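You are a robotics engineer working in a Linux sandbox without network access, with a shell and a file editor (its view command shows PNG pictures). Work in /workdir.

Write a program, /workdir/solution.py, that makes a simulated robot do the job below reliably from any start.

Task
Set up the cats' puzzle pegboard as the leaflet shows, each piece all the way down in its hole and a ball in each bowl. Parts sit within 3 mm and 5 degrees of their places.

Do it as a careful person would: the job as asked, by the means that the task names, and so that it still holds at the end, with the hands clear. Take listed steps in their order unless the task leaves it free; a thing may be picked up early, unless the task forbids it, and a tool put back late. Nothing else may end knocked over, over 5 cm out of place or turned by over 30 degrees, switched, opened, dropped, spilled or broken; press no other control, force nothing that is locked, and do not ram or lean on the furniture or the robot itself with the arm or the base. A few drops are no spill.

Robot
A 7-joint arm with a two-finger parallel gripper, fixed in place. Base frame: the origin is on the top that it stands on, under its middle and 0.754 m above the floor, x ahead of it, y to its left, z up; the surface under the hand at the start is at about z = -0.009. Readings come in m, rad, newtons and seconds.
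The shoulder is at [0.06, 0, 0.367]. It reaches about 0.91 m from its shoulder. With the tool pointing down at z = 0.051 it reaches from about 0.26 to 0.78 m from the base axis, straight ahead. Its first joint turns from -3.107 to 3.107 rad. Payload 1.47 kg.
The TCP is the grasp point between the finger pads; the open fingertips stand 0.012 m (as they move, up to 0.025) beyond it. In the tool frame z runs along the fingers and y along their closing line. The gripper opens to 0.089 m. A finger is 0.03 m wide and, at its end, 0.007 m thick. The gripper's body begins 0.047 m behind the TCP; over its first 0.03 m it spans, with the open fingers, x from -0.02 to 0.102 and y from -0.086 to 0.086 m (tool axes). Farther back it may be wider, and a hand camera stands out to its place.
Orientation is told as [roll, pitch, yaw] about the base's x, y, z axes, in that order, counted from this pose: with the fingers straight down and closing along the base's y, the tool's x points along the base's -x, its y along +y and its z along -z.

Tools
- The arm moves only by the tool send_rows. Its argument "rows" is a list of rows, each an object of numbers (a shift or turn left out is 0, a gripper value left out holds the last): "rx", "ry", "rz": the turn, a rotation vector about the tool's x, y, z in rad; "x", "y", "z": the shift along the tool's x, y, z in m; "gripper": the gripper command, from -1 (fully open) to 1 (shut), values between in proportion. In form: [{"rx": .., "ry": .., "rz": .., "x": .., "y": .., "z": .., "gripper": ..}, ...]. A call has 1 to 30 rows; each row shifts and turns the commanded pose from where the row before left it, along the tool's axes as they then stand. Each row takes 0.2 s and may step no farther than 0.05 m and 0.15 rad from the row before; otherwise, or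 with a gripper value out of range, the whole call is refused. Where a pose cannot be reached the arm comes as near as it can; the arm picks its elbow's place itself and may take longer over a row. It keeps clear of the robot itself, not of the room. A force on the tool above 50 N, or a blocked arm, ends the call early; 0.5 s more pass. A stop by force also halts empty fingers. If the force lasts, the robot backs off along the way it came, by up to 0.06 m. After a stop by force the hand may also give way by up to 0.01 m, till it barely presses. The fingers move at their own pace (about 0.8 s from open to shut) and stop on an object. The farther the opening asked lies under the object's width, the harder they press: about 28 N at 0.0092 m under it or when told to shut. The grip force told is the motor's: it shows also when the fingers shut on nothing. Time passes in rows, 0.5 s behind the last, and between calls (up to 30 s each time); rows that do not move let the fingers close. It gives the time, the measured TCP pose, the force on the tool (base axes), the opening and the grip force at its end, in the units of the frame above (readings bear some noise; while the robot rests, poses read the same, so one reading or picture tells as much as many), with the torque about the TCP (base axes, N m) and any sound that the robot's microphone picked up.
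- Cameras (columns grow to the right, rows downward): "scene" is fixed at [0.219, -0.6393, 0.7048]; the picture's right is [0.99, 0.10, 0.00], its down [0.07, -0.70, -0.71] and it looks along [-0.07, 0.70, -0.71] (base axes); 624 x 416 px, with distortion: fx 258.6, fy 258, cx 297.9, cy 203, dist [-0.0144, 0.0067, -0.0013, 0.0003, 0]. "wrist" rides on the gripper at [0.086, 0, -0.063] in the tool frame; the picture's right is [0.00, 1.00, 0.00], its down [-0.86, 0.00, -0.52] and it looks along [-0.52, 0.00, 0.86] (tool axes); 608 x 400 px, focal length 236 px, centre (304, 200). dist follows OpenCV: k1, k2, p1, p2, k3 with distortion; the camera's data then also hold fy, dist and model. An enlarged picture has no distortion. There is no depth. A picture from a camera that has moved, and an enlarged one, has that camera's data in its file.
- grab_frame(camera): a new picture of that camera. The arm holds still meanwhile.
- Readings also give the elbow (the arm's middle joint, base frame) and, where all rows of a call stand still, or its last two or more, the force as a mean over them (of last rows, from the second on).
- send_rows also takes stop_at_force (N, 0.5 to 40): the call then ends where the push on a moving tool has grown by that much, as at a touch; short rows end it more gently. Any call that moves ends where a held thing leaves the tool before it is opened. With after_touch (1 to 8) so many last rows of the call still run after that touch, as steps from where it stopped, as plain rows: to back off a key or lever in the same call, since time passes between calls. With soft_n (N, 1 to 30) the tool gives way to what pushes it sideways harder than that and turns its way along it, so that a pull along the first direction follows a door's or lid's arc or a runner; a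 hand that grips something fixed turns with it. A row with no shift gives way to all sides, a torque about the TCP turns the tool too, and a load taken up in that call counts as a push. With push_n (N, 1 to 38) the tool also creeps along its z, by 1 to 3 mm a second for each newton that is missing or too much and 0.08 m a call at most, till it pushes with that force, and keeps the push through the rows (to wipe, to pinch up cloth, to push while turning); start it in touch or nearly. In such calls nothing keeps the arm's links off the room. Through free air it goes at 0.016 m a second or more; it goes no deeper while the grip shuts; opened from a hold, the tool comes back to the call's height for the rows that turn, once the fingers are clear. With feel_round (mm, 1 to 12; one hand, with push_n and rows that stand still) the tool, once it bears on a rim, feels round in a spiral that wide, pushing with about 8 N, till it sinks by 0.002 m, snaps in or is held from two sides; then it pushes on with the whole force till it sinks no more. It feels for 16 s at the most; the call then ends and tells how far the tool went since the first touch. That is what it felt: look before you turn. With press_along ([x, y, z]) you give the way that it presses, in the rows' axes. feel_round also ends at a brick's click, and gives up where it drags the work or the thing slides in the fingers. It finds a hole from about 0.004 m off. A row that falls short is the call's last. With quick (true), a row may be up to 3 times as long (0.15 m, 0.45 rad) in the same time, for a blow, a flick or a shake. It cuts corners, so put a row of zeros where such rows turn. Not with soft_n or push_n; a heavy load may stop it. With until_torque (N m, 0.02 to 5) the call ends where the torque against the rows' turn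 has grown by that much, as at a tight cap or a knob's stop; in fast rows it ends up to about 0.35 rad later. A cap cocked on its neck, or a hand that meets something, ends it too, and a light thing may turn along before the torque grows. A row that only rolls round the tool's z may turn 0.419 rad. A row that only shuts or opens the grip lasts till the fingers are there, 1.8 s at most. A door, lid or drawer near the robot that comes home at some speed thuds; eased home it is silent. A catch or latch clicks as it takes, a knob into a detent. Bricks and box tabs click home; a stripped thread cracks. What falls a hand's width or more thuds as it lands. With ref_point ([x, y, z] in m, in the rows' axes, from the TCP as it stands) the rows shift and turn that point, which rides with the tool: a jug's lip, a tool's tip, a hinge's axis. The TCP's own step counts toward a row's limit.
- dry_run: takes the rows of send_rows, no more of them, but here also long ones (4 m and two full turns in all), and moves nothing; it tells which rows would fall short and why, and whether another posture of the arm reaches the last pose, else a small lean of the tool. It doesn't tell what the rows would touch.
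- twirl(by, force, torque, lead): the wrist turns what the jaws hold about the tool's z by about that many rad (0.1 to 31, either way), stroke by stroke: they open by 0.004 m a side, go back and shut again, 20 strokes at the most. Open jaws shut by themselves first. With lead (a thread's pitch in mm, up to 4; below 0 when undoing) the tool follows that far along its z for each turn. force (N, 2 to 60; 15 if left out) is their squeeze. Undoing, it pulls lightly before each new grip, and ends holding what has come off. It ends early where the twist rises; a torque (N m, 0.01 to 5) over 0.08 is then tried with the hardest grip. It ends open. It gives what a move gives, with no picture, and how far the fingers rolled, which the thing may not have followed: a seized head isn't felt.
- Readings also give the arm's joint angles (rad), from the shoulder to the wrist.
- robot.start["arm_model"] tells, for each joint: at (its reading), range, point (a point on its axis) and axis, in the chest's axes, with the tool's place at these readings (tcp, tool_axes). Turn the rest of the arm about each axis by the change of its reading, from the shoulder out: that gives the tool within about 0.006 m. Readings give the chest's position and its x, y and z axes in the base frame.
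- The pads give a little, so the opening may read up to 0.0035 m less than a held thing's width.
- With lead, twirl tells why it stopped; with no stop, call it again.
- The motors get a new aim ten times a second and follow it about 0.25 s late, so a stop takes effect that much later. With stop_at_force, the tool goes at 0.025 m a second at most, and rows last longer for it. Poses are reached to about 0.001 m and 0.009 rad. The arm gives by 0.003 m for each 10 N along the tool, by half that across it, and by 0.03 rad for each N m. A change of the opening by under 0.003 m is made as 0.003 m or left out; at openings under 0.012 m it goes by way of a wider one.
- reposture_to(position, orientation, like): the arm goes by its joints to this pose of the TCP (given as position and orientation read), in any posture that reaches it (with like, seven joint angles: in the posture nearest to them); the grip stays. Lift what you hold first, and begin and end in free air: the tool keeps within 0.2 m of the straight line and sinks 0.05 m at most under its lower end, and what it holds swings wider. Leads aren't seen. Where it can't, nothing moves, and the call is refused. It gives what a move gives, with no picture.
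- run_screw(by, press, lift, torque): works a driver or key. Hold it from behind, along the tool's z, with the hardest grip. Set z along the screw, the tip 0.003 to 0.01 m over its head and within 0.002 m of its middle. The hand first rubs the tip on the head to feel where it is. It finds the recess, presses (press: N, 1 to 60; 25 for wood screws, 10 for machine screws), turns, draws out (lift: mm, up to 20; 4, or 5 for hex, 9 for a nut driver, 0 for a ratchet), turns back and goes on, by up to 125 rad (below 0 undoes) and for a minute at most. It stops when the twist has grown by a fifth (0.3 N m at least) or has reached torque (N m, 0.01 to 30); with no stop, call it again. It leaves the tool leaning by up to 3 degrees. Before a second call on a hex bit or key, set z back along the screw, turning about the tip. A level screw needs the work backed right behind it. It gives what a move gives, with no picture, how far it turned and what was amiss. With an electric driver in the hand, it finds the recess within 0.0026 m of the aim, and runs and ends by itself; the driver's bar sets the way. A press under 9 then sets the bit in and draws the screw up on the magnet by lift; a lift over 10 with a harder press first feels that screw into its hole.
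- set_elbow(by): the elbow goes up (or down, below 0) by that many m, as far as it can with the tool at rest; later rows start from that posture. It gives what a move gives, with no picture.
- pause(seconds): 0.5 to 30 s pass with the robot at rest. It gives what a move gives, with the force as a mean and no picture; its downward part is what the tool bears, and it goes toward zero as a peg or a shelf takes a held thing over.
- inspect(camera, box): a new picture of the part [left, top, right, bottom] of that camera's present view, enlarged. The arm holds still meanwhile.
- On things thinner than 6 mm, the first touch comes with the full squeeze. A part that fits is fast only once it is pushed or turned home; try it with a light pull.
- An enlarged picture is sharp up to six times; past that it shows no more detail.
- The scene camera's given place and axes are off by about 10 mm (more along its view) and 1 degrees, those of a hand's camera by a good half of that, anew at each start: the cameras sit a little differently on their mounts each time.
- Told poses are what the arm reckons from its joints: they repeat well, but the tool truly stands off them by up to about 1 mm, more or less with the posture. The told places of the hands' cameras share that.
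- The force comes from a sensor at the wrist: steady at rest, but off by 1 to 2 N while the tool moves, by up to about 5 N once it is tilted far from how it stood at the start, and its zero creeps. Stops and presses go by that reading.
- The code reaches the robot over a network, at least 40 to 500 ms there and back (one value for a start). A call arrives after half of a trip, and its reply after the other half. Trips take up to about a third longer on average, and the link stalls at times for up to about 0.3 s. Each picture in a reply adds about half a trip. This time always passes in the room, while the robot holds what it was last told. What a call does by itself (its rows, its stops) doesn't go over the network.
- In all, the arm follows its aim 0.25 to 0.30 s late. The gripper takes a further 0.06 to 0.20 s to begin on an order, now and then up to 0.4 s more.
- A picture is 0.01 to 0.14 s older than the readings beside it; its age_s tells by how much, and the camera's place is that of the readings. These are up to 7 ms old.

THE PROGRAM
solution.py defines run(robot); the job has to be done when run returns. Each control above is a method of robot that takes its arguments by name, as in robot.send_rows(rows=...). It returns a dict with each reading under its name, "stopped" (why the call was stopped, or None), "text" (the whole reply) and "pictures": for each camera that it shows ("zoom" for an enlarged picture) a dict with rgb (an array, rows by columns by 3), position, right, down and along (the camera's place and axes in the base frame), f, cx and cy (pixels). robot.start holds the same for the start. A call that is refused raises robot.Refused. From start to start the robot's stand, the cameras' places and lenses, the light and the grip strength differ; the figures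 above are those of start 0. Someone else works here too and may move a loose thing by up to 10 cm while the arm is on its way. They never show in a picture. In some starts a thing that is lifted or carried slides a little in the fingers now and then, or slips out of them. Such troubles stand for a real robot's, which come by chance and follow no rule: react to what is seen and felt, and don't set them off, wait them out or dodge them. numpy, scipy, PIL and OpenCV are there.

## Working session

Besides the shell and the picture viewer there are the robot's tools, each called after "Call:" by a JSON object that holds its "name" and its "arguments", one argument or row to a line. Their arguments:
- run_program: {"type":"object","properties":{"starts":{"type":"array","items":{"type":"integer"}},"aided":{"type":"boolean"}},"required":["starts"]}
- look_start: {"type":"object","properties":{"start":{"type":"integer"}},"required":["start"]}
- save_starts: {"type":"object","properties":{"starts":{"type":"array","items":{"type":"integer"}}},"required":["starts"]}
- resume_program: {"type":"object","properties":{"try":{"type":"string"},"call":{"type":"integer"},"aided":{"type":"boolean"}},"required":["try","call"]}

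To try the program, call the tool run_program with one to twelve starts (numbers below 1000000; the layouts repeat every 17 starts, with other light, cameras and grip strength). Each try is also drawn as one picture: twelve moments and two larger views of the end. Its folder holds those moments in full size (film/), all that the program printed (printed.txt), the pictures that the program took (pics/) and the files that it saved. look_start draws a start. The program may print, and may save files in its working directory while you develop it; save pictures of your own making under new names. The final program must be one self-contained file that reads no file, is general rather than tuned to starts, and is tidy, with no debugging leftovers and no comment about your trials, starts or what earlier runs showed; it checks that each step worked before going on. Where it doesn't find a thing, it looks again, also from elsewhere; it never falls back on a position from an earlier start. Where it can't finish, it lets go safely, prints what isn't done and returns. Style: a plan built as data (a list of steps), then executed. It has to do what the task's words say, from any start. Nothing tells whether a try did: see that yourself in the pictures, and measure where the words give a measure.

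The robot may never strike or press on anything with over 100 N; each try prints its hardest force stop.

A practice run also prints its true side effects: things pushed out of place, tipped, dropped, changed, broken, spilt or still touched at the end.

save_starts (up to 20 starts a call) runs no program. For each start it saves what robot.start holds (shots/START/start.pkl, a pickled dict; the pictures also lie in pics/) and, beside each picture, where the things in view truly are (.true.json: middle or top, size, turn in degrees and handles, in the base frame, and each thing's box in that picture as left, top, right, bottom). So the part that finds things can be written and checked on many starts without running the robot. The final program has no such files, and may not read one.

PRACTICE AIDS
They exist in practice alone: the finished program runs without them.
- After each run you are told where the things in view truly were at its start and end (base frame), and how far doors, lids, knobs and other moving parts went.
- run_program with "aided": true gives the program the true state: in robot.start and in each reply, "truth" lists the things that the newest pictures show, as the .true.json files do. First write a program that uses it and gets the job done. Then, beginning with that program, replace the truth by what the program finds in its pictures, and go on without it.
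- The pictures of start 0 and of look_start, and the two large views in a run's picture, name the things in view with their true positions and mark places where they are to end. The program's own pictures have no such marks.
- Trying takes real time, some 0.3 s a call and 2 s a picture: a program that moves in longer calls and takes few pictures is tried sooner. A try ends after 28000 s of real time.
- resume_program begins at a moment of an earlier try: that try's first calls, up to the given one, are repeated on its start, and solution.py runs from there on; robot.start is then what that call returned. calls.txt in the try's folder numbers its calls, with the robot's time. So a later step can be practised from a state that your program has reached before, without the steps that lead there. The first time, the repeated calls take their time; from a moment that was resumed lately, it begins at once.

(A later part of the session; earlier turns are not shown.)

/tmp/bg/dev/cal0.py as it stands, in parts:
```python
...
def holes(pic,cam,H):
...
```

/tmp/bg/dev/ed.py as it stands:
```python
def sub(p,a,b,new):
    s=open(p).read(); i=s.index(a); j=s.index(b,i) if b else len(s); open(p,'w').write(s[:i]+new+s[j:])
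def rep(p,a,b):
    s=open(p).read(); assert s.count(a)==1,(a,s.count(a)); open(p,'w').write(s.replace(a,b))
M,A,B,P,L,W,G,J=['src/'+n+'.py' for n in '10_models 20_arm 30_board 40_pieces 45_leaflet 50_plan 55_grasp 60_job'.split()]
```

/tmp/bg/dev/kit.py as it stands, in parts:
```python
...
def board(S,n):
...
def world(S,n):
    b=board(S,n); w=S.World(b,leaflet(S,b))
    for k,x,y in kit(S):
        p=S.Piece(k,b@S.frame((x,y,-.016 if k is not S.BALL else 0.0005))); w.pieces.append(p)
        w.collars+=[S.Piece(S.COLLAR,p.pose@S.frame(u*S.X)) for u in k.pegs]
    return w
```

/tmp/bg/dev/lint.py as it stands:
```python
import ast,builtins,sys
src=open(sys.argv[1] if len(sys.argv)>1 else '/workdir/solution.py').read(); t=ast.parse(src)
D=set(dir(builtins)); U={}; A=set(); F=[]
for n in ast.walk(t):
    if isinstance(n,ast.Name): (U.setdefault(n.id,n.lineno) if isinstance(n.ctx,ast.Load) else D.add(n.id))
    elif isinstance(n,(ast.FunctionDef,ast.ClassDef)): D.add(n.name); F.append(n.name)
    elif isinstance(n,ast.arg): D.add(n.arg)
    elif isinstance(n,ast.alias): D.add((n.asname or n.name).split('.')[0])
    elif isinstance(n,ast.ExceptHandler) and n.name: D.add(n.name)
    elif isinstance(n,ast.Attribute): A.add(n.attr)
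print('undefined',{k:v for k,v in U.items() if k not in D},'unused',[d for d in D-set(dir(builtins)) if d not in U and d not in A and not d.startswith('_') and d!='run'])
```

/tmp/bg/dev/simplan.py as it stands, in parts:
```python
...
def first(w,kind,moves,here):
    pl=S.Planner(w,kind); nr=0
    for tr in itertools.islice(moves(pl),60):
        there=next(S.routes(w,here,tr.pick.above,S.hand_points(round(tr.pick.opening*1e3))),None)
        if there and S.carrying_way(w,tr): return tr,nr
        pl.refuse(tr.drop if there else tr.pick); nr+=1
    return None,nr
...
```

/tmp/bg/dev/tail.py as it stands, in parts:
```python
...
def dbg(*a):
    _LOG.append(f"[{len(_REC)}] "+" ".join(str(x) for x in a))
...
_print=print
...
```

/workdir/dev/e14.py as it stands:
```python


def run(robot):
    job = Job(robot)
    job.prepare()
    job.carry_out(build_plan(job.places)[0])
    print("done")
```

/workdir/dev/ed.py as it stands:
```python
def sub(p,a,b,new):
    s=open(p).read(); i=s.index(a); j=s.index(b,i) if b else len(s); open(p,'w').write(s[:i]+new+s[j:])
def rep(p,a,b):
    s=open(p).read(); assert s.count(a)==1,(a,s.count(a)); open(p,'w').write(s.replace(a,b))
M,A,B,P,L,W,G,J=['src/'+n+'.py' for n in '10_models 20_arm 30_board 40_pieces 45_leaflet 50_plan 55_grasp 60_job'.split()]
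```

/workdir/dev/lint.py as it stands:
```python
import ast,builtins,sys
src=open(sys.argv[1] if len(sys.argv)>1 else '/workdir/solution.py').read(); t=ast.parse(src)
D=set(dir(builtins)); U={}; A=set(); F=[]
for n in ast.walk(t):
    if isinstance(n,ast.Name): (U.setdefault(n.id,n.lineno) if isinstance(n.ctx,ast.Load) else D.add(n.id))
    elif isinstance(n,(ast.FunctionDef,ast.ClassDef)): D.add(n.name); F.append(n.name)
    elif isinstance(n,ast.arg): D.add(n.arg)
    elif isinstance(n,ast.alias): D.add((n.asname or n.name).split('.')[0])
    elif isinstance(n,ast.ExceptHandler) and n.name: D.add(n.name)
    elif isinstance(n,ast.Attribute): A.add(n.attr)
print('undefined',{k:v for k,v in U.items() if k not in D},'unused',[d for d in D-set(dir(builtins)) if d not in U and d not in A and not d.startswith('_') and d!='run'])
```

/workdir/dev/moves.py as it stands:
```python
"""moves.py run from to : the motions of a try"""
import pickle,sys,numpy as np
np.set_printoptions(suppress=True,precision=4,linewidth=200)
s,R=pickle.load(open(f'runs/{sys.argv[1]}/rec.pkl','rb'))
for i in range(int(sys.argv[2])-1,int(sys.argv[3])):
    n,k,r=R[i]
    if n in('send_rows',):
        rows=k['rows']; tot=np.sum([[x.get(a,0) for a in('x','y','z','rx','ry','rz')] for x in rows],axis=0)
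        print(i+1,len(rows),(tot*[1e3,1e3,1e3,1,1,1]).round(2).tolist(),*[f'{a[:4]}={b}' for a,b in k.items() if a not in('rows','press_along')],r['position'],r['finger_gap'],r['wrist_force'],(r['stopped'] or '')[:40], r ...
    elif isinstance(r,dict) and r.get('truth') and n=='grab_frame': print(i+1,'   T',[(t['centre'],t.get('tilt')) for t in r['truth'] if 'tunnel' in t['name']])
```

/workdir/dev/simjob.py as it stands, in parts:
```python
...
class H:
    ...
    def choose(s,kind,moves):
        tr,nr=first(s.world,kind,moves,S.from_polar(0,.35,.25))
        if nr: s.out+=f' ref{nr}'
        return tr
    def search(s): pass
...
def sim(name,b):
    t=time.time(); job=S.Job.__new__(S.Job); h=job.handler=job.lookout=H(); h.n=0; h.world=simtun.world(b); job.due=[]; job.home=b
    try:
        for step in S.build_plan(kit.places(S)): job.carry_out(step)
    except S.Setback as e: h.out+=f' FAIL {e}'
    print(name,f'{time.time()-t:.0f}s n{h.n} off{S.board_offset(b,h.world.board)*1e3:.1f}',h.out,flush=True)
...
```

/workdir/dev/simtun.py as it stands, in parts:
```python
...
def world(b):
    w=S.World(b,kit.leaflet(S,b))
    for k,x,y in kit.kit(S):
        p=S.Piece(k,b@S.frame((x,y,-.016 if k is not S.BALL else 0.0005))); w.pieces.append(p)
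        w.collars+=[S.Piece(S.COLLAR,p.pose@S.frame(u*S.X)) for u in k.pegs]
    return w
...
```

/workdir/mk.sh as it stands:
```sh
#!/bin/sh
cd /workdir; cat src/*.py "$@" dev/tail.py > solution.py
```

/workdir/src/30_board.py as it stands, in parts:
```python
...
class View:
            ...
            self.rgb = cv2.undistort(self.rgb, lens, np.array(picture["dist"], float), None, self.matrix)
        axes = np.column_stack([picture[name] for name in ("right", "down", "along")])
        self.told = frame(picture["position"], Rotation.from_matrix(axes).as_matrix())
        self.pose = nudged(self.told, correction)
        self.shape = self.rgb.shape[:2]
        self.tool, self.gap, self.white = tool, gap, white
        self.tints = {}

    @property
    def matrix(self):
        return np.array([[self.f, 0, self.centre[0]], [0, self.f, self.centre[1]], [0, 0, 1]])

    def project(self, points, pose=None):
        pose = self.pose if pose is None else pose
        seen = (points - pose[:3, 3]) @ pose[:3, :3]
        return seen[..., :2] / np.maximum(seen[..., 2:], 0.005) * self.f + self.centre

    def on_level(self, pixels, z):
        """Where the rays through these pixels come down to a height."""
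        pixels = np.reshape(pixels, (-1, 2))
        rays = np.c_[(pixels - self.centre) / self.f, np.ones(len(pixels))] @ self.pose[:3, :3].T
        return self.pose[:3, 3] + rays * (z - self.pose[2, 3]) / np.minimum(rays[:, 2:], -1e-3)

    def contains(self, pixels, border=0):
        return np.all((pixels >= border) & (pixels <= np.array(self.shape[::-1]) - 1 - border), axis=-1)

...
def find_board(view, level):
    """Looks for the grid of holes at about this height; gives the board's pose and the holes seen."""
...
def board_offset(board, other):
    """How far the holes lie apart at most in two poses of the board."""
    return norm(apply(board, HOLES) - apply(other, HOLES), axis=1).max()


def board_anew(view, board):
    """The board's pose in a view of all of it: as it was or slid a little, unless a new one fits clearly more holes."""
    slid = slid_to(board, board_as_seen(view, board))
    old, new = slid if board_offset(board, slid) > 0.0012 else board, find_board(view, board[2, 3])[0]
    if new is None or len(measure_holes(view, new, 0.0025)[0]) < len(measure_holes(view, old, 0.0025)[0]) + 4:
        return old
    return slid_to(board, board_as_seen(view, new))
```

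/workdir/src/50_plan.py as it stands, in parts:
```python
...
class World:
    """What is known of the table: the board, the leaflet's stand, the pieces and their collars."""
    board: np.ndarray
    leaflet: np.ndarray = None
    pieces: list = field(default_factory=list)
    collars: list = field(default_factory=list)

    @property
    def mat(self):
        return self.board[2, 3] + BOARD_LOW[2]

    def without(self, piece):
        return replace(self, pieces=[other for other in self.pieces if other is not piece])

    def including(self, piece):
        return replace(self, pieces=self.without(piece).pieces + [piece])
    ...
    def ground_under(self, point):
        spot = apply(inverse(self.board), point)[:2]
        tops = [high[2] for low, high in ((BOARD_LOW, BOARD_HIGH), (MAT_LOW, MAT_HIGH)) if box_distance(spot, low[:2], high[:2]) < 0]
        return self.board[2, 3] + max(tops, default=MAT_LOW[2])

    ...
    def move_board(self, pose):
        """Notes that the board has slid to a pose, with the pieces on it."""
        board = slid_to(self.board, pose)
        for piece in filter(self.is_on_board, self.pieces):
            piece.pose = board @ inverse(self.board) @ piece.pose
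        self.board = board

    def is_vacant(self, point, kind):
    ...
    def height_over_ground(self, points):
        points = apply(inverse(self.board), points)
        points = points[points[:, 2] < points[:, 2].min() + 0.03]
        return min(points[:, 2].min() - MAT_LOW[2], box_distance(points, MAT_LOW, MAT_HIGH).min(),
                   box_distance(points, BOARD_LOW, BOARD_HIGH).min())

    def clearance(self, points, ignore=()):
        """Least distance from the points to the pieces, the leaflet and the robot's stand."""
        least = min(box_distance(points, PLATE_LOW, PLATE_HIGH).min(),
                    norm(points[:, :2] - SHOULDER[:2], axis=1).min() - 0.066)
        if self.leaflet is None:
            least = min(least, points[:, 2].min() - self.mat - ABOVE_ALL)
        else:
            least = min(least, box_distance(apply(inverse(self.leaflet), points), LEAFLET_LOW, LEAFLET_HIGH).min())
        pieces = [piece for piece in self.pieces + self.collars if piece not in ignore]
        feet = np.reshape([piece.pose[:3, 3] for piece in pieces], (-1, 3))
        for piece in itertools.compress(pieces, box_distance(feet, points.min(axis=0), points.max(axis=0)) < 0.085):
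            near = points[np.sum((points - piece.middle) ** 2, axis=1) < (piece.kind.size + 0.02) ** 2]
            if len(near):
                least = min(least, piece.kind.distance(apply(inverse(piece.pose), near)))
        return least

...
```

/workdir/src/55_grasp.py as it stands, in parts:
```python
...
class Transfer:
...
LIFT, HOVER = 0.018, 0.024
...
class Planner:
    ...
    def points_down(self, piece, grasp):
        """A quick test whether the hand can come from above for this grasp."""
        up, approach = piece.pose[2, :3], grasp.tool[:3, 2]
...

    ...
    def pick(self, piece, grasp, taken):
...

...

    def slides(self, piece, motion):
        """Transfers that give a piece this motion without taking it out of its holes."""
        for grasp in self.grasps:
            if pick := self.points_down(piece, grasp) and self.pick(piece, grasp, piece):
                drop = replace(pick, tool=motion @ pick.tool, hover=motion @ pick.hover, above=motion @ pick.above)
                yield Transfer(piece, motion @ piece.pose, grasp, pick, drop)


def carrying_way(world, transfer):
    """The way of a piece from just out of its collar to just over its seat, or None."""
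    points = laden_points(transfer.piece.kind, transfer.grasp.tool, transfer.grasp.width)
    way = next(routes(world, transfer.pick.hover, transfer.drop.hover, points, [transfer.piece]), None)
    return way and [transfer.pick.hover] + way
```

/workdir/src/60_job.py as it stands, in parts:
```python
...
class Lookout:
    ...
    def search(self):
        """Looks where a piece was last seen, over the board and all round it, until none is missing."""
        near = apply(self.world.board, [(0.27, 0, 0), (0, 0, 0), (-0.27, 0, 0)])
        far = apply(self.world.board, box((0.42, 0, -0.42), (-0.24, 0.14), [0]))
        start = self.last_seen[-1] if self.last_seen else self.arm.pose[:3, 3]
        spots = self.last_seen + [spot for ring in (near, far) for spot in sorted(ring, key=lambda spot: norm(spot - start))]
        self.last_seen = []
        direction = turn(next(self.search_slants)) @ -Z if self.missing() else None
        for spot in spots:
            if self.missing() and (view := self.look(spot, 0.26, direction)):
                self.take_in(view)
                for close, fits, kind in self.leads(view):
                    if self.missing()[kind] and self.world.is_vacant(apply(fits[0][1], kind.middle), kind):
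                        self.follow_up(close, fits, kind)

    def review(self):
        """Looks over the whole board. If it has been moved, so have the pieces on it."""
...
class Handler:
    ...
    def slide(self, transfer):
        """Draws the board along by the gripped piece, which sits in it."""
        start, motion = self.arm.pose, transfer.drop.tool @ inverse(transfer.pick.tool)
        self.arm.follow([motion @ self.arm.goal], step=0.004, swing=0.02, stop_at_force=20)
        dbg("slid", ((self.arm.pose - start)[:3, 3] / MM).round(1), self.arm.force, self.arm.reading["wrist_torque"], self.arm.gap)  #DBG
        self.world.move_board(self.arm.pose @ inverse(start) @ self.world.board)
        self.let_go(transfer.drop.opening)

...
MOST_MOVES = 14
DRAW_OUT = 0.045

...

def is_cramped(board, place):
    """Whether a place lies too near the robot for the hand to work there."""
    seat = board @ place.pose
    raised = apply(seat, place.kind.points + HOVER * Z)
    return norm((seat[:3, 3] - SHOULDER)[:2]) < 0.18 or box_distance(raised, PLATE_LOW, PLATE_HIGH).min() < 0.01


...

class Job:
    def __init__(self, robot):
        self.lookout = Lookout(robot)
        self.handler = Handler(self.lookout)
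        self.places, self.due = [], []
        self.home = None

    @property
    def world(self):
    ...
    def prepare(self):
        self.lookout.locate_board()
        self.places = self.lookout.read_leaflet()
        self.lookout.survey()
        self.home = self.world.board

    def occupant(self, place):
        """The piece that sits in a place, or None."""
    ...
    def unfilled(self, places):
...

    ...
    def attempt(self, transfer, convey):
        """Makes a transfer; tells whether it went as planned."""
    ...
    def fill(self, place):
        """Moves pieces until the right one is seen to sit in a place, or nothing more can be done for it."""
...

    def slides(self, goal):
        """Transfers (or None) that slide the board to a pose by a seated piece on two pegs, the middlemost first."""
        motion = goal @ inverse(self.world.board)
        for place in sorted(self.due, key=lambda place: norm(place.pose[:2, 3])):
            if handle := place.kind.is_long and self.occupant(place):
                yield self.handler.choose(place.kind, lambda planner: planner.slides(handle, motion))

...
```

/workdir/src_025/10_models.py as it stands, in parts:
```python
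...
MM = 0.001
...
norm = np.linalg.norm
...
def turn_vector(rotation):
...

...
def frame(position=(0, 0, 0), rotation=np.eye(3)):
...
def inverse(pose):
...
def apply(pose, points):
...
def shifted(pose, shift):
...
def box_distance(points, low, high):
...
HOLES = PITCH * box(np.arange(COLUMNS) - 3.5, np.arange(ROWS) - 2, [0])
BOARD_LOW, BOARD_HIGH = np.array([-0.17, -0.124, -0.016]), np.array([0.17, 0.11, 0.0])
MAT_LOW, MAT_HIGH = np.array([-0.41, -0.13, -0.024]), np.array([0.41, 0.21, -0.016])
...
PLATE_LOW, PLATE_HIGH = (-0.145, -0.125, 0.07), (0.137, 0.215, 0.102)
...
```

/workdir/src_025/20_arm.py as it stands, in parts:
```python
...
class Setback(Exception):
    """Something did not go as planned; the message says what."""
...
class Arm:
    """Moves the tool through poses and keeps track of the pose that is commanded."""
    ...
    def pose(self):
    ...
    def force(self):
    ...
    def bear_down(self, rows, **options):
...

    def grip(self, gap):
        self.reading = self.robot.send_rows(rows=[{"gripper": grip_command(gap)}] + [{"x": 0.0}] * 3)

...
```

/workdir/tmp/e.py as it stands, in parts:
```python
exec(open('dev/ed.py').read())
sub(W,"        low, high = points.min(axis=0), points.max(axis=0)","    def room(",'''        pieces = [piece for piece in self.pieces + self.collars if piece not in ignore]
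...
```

```bash
cd /workdir && cat > dev/e15.py <<'E'


def run(robot):
    arm = Arm(robot)
    start = arm.pose
    away = start[:3, 0] * np.sign(start[:3, 0] @ start[:3, 3]) * (1, 1, 0)
    def show(tag):
        r = arm.reading
        _print(tag, "went", round((arm.pose - start)[:3, 3] @ away / MM, 1), "z", round((arm.pose - start)[2, 3] / MM, 1), "F", round(arm.force @ away, 1), round(arm.force[2], 1), "rot", turn_vector(start[:3, :3].T @ arm.pose[:3, :3]).round(3), r["finger_gap"], (r["stopped"] or "")[:60], [l[:80] for l in r["text"].split("\n")[13:]])
    def truth():
        T = robot.grab_frame(camera="scene")["truth"]
        _print([(t["name"], t["centre"], t.get("yaw"), t.get("tilt")) for t in T if "board" in t["name"] or "rib" in t["name"]])
    truth()
    for d in (3, 6, 9, 12, 16, 20, 30, 45, 45, 0, 0):
        goal = shifted(start, d * MM * away)
        rows = [row for row, _ in arm.rows([goal], 0.002, 0.1)]
        arm.reading = robot.send_rows(rows=rows)
        arm.goal = arm.pose if arm.reading["stopped"] else goal
        show(d)
        if d == 45: truth()
    truth()
E
./mk.sh dev/e15.py; python dev/moves.py 032_start171 89 91;  python dev/moves.py 032_start203 85 87
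```

```text
89 1 [-0.5, 0.4, -0.64, 0.0, 0.0, 0.0] stop=6 [0.2973, -0.0469, 0.0574] 0.034 [0.0, 0.0, 0.0]  
90 4 [0.0, 0.0, 0.0, 0.0, 0.0, 0.0] [0.2981, -0.0472, 0.0578] 0.0184 [2.1, 0.9, 0.1]  
91 12 [44.87, 3.36, 0.0, -0.0, 0.0, -0.0] stop=20 [0.301, -0.051, 0.0578] 0.0181 [2.6, -3.6, 1.7] stopped in row 5: the force on the tool  
85 14 [0.4, -0.2, 60.45, -0.0, 0.0, -0.0] stop=7 [0.2566, -0.0862, 0.0574] 0.0346 [-0.6, -0.7, 0.2]  
86 4 [0.0, 0.0, 0.0, 0.0, 0.0, 0.0] [0.2565, -0.0863, 0.0576] 0.0179 [-0.7, -0.5, -0.2]  
87 12 [44.88, 3.27, -0.0, 0.0, 0.0, 0.0] stop=20 [0.257, -0.0865, 0.0578] 0.0179 [-1.3, 0.4, 2.0] stopped in row 5: the force on the tool  
```

Call:
{"name": "resume_program", "arguments": {
  "try": "032_start203",
  "call": 86,
  "aided": true
}}

```text
start 203: the program ran to its end; ended at 145 s after 15 calls; force stops 0; side effects: kit puzzle wave is still touched; picture: runs/033_start203/film.png
truly, at the start (base frame, m): wavy rib middle [0.482, 0.083, 0.028], turned -121.0 degrees; wavy rib middle [0.195, -0.398, 0.028], turned -121.0 degrees; short cone middle [0.054, -0.244, 0.03], turned -121.0 degrees; short cone middle [0.023, -0.296, 0.03], turned -121.0 degrees; short cone middle [-0.007, -0.347, 0.03], turned -121.0 degrees; paw bowl middle [0.395, 0.074, 0.031], turned -121.0 degrees; paw bowl middle [0.395, 0.163, 0.031], turned -121.0 degrees; paw bowl middle [0.473, 0.205, 0.031], turned -121.0 degrees; arched tunnel middle [0.139, -0.365, 0.038], turned -121.0 degrees; tall cone middle [0.108, -0.276, 0.042], turned -121.0 degrees; tall cone middle [0.078, -0.328, 0.042], turned -121.0 degrees; tall cone middle [0.047, -0.379, 0.042], turned -121.0 degrees; toadstool peg middle [0.329, 0.11, 0.038],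 turned -121.0 degrees; rattle ball middle [0.293, 0.167, 0.025], turned -121.0 degrees; rattle ball middle [0.325, 0.22, 0.025], turned -121.0 degrees; rattle ball middle [0.356, 0.273, 0.025], turned -121.0 degrees
truly, at the end (base frame, m): wavy rib middle [0.271, -0.092, 0.037], turned 147.0 degrees; wavy rib middle [0.196, -0.398, 0.028], turned -121.0 degrees; short cone middle [0.054, -0.244, 0.03], turned -121.0 degrees; short cone middle [0.024, -0.296, 0.03], turned -121.0 degrees; short cone middle [-0.007, -0.347, 0.03], turned -121.0 degrees; paw bowl middle [0.395, 0.074, 0.031], turned -121.0 degrees; paw bowl middle [0.396, 0.162, 0.031], turned -121.0 degrees; paw bowl middle [0.473, 0.205, 0.031], turned -121.0 degrees; arched tunnel middle [0.14, -0.365, 0.038], turned -121.0 degrees; tall cone middle [0.109, -0.276, 0.042], turned -121.0 degrees; tall cone middle [0.078, -0.328, 0.042], turned -121.0 degrees; tall cone middle [0.047, -0.38, 0.042], turned -121.0 degrees; toadstool peg middle [0.329, 0.11, 0.038], turned -121.0 degrees; rattle ball middle [0.293, 0.166, 0.025], turned -121.0 degrees; puzzle pegboard middle [0.255, -0.106, 0.016], turned -122.0 degrees; puzzle work board middle [0.287, -0.127, 0.01], turned -121.0 degrees
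[('wavy rib', [0.263, -0.089, 0.033], 149.0, 0), ('wavy rib', [0.195, -0.398, 0.028], -121.0, 0)]
3 went 0.5 z -0.1 F -5.1 3.6 rot [-0.001 -0.004 -0.002] 0.0179  []
6 went 0.5 z 0.0 F -7.8 3.4 rot [-0.003 -0.005  0.   ] 0.0179  []
9 went 0.7 z -0.3 F -11.8 7.0 rot [-0.002 -0.01  -0.002] 0.0179  []
12 went 1.0 z -0.3 F -15.9 9.0 rot [-0.002 -0.017 -0.002] 0.0179  []
16 went 1.5 z -0.5 F -21.2 12.0 rot [-0.002 -0.03  -0.006] 0.0179  []
20 went 2.1 z -0.6 F -24.8 15.3 rot [-0.002 -0.038 -0.009] 0.0179  []
30 went 23.1 z -1.0 F -10.3 3.1 rot [-0.002 -0.016 -0.006] 0.0175  []
45 went 37.7 z -1.3 F -11.0 3.8 rot [-0.004 -0.017 -0.004] 0.0175  []
[('wavy rib', [0.294, -0.105, 0.033], 147.0, 0), ('wavy rib', [0.196, -0.398, 0.028], -121.0, 0)]
45 went 37.7 z -1.3 F -11.1 3.6 rot [-0.004 -0.017 -0.004] 0.0175  []
[('wavy rib', [0.294, -0.105, 0.033], 147.0, 0), ('wavy rib', [0.196, -0.398, 0.028], -121.0, 0)]
0 went 9.7 z 2.1 F 11.9 0.7 rot [-0.002  0.032 -0.011] 0.0175  []
0 went 9.7 z 2.1 F 11.8 1.1 rot [-0.002  0.032 -0.011] 0.0175  []
[('wavy rib', [0.271, -0.092, 0.037], 147.0, 3), ('wavy rib', [0.196, -0.398, 0.028], -121.0, 0)]
```

```bash
cd /workdir && python - <<'E'
exec(open('dev/ed.py').read())
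rep(A,'''    def grip(self, gap):''','''    def haul(self, shift):
        """Bears down lightly and drags a load along. The command runs ahead as far as the arm gives, then comes back."""
        start, sent = self.pose, np.zeros(3)
        for easing_off in (False, False, False, True):
            gone = (self.pose - start)[:3, 3] * (1, 1, 0)
            more = gone - sent if easing_off else shift - gone
            self.bear_down([row for row, _ in self.rows([shifted(self.goal, more)], 0.002, 0.1)], push_n=2, stop_at_force=30)
            sent += more
            dbg("haul", (sent / MM).round(1), ((self.pose - start)[:3, 3] / MM).round(1), self.force, self.reading["stopped"])  #DBG
            if self.reading["stopped"]:
                return

    def grip(self, gap):''')
rep(W,'''    """What is known of the table: the board, the leaflet's stand, the pieces and their collars."""
    board: np.ndarray
''','''    """What is known of the table: the board on its mat, the leaflet's stand, the pieces and their collars."""
    board: np.ndarray
    first_board: np.ndarray = None
''')
rep(W,'''    def without(self, piece):''','''    @property
    def home(self):
        """The board's pose before it was moved, which is the mat's frame too."""
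        return self.board if self.first_board is None else self.first_board

    @property
    def grounds(self):
        return (self.board, BOARD_LOW, BOARD_HIGH), (self.home, MAT_LOW, MAT_HIGH)

    def without(self, piece):''')
sub(W,'''        spot = apply(inverse(self.board), point)[:2]''','''        return self.board[2, 3] + max(tops''','''        tops = [high[2] for pose, low, high in self.grounds if box_distance(apply(inverse(pose), point)[:2], low[:2], high[:2]) < 0]
''')
rep(W,'''            piece.pose = board @ inverse(self.board) @ piece.pose
        self.board = board
''','''            piece.pose = board @ inverse(self.board) @ piece.pose
        self.first_board, self.board = self.home, board
''')
sub(W,'''        points = apply(inverse(self.board), points)
        points = points[points[:, 2]''','''    def clearance''','''        lowest = points[:, 2].min()
        points = points[points[:, 2] < lowest + 0.03]
        return min(lowest - self.board[2, 3] - MAT_LOW[2],
                   *(box_distance(apply(inverse(pose), points), low, high).min() for pose, low, high in self.grounds))

''')
sub(G,'''    def slides(self''','''

def carrying_way''','''    def slides(self, piece, shift):
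        """Transfers that shift a piece so without taking it out of its holes."""
        motion = frame(shift)
        for grasp in self.grasps:
            if pick := self.points_down(piece, grasp) and self.pick(piece, grasp, piece):
                drop = replace(pick, tool=motion @ pick.tool, hover=motion @ pick.hover, above=motion @ pick.above)
                yield Transfer(piece, motion @ piece.pose, grasp, pick, drop)
''')
sub(J,'''        start, motion = self.arm.pose, transfer.drop.tool''','''        self.world.move_board(self.arm''','''        start = self.arm.pose
        self.arm.haul((transfer.drop.tool - transfer.pick.tool)[:3, 3])
''')
rep(J,'DRAW_OUT = 0.045','DRAW_OUT = 0.042')
rep(J,'near = apply(self.world.board, [(0.27','near = apply(self.world.home, [(0.27')
rep(J,'far = apply(self.world.board, box','far = apply(self.world.home, box')
sub(J,'def is_cramped','class Job:','')
rep(J,'''        self.home = None
''','')
rep(J,'''        self.home = self.world.board
''','')
sub(J,'''    def slides(self, goal)''','''def run(robot)''','''    def headroom(self, place):
        """How near a piece comes to the robot's stand on its way down into a place."""
        points = apply(self.world.board @ place.pose, np.vstack([place.kind.points, place.kind.points + HOVER * Z]))
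        return box_distance(points, PLATE_LOW, PLATE_HIGH).min()

    def slides(self, shift):
        """Transfers (or None) that shift the board by a seated piece on two pegs, the middlemost first."""
        for place in sorted(self.due, key=lambda place: norm(place.pose[:2, 3])):
            if handle := place.kind.is_long and self.occupant(place):
                yield self.handler.choose(place.kind, lambda planner: planner.slides(handle, shift))

    def draw_out_board(self):
        """Slides the board a little way from the robot, unless it is seen to lie there already."""
        home = self.world.home
        goal = home[:3, 3] + DRAW_OUT * max([*home[:3, :2].T, *-home[:3, :2].T], key=home[:3, 3].dot)
        self.handler.failed.clear()
        for _ in range(3):
            self.lookout.search()
            shift = goal - self.world.board[:3, 3]
            transfer = next(filter(None, self.slides(shift)), None) if 0.005 < norm(shift) < DRAW_OUT + 0.015 else None
            if transfer is None:
                return
            self.attempt(transfer, self.handler.slide)
            self.lookout.review()
            dbg("board off goal", round(norm(goal - self.world.board[:3, 3]) / MM, 1))  #DBG

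    def carry_out(self, step):
        """Fills a step's places, then looks over the board and makes good what is amiss so far.

        Places that lie too close to the robot's stand come last, and the board is drawn out for them.
        """
        self.due += step.places
        for least_headroom in (0.005, 0.06, 0.06):
            for place in sorted(self.unfilled(self.due), key=lambda place: self.headroom(place) < least_headroom):
                if self.headroom(place) < least_headroom:
                    self.draw_out_board()
                self.fill(place)
            self.lookout.review()
            if not self.unfilled(self.due):
                return
        raise Setback(f"the step '{step.title}' could not be finished")


''')
E
sed -i 's/job.home=b$//; s/; $//' dev/simjob.py; grep -n "World(" src/*.py dev/*.py | cut -c1-150; sed -i 's/S.World(b,leaflet(S,b))/S.World(b,leaflet=leaflet(S,b))/' dev/kit.py; sed -i 's/S.World(b,kit.leaflet(S,b))/S.World(b,leaflet=kit.leaflet(S,b))/' dev/simtun.py; grep -n "board_offset\|MAT_" src/*.py | cut -c1-120
./mk.sh dev/e14.py && python dev/lint.py; export OMP_NUM_THREADS=1 OPENBLAS_NUM_THREADS=1; timeout 550 python dev/simjob.py "[0:3]" 0.024 & timeout 550 python dev/simjob.py "[18:19]" 0.015; wait
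```

```text
src/60_job.py:68:            self.world = World(frame(target[:3, 3]))
dev/colstat.py:7:    w=S.World(b,kit.leaflet(S,b))
dev/e5.py:5:    world=World(board); corr=np.zeros(6)
dev/e6.py:2:    L=job.lookout; x=np.array(x); L.correction=x[:6]; L.white=np.array(white); b=frame(x[6:9],turn(x[9]*Z)); L.world=World(b,b@frame((.126
dev/find_show.py:7:    L=S.Lookout.__new__(S.Lookout); L.world=S.World(board,leaf); L.stock=S.Counter(dict(zip(S.KINDS,(1,2,3,3,1,3,3)))); L.take_in(v
dev/find_test.py:16:        L=S.Lookout.__new__(S.Lookout); L.world=S.World(board,leaf); L.stock=S.Counter(dict(zip(S.KINDS,(1,2,3,3,1,3,3)))); L.take
dev/kit.py:18:    b=board(S,n); w=S.World(b,leaflet(S,b))
dev/simtun.py:5:    w=S.World(b,kit.leaflet(S,b))
src/10_models.py:127:MAT_LOW, MAT_HIGH = np.array([-0.41, -0.13, -0.024]), np.array([0.41, 0.21, -0.016])
src/30_board.py:223:def board_offset(board, other):
src/30_board.py:231:    old, new = slid if board_offset(board, slid) > 0.0012 else board, find_board(view, board[2, 3])[
src/50_plan.py:26:        return (self.board, BOARD_LOW, BOARD_HIGH), (self.home, MAT_LOW, MAT_HIGH)
src/50_plan.py:39:        return self.board[2, 3] + max(tops, default=MAT_LOW[2])
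src/50_plan.py:74:        return min(lowest - self.board[2, 3] - MAT_LOW[2],
undefined {} unused []
0 13s n16 off42.0  SL-wav:0.3@0
1 7s n16 off0.0  wav:0.9@20 paw:1.1@40 rat:0.9@32
171 5s n16 off42.0  SL-wav:0.3@0
314 56s n16 off42.0  wav:1.2@10 SL-wav:0.3@0
```

```bash
cd /workdir && python - <<'E'
exec(open('dev/ed.py').read())
rep(W,'''    first_board: np.ndarray = None
''','')
rep(W,'''    collars: list = field(default_factory=list)
''','''    collars: list = field(default_factory=list)
    first_board: np.ndarray = None
''')
sub(B,'def board_offset','def board_anew','')
rep(B,'''    old, new = slid if board_offset(board, slid) > 0.0012 else board, find_board(view, board[2, 3])[0]
''','''    old = slid if norm(apply(slid, HOLES) - apply(board, HOLES), axis=1).max() > 0.0012 else board
    new, _ = find_board(view, board[2, 3])
''')
E
./mk.sh && python dev/lint.py; grep -n "def slid_to" src/*.py
```

```text
undefined {} unused []
src/30_board.py:218:def slid_to(board, pose):
```

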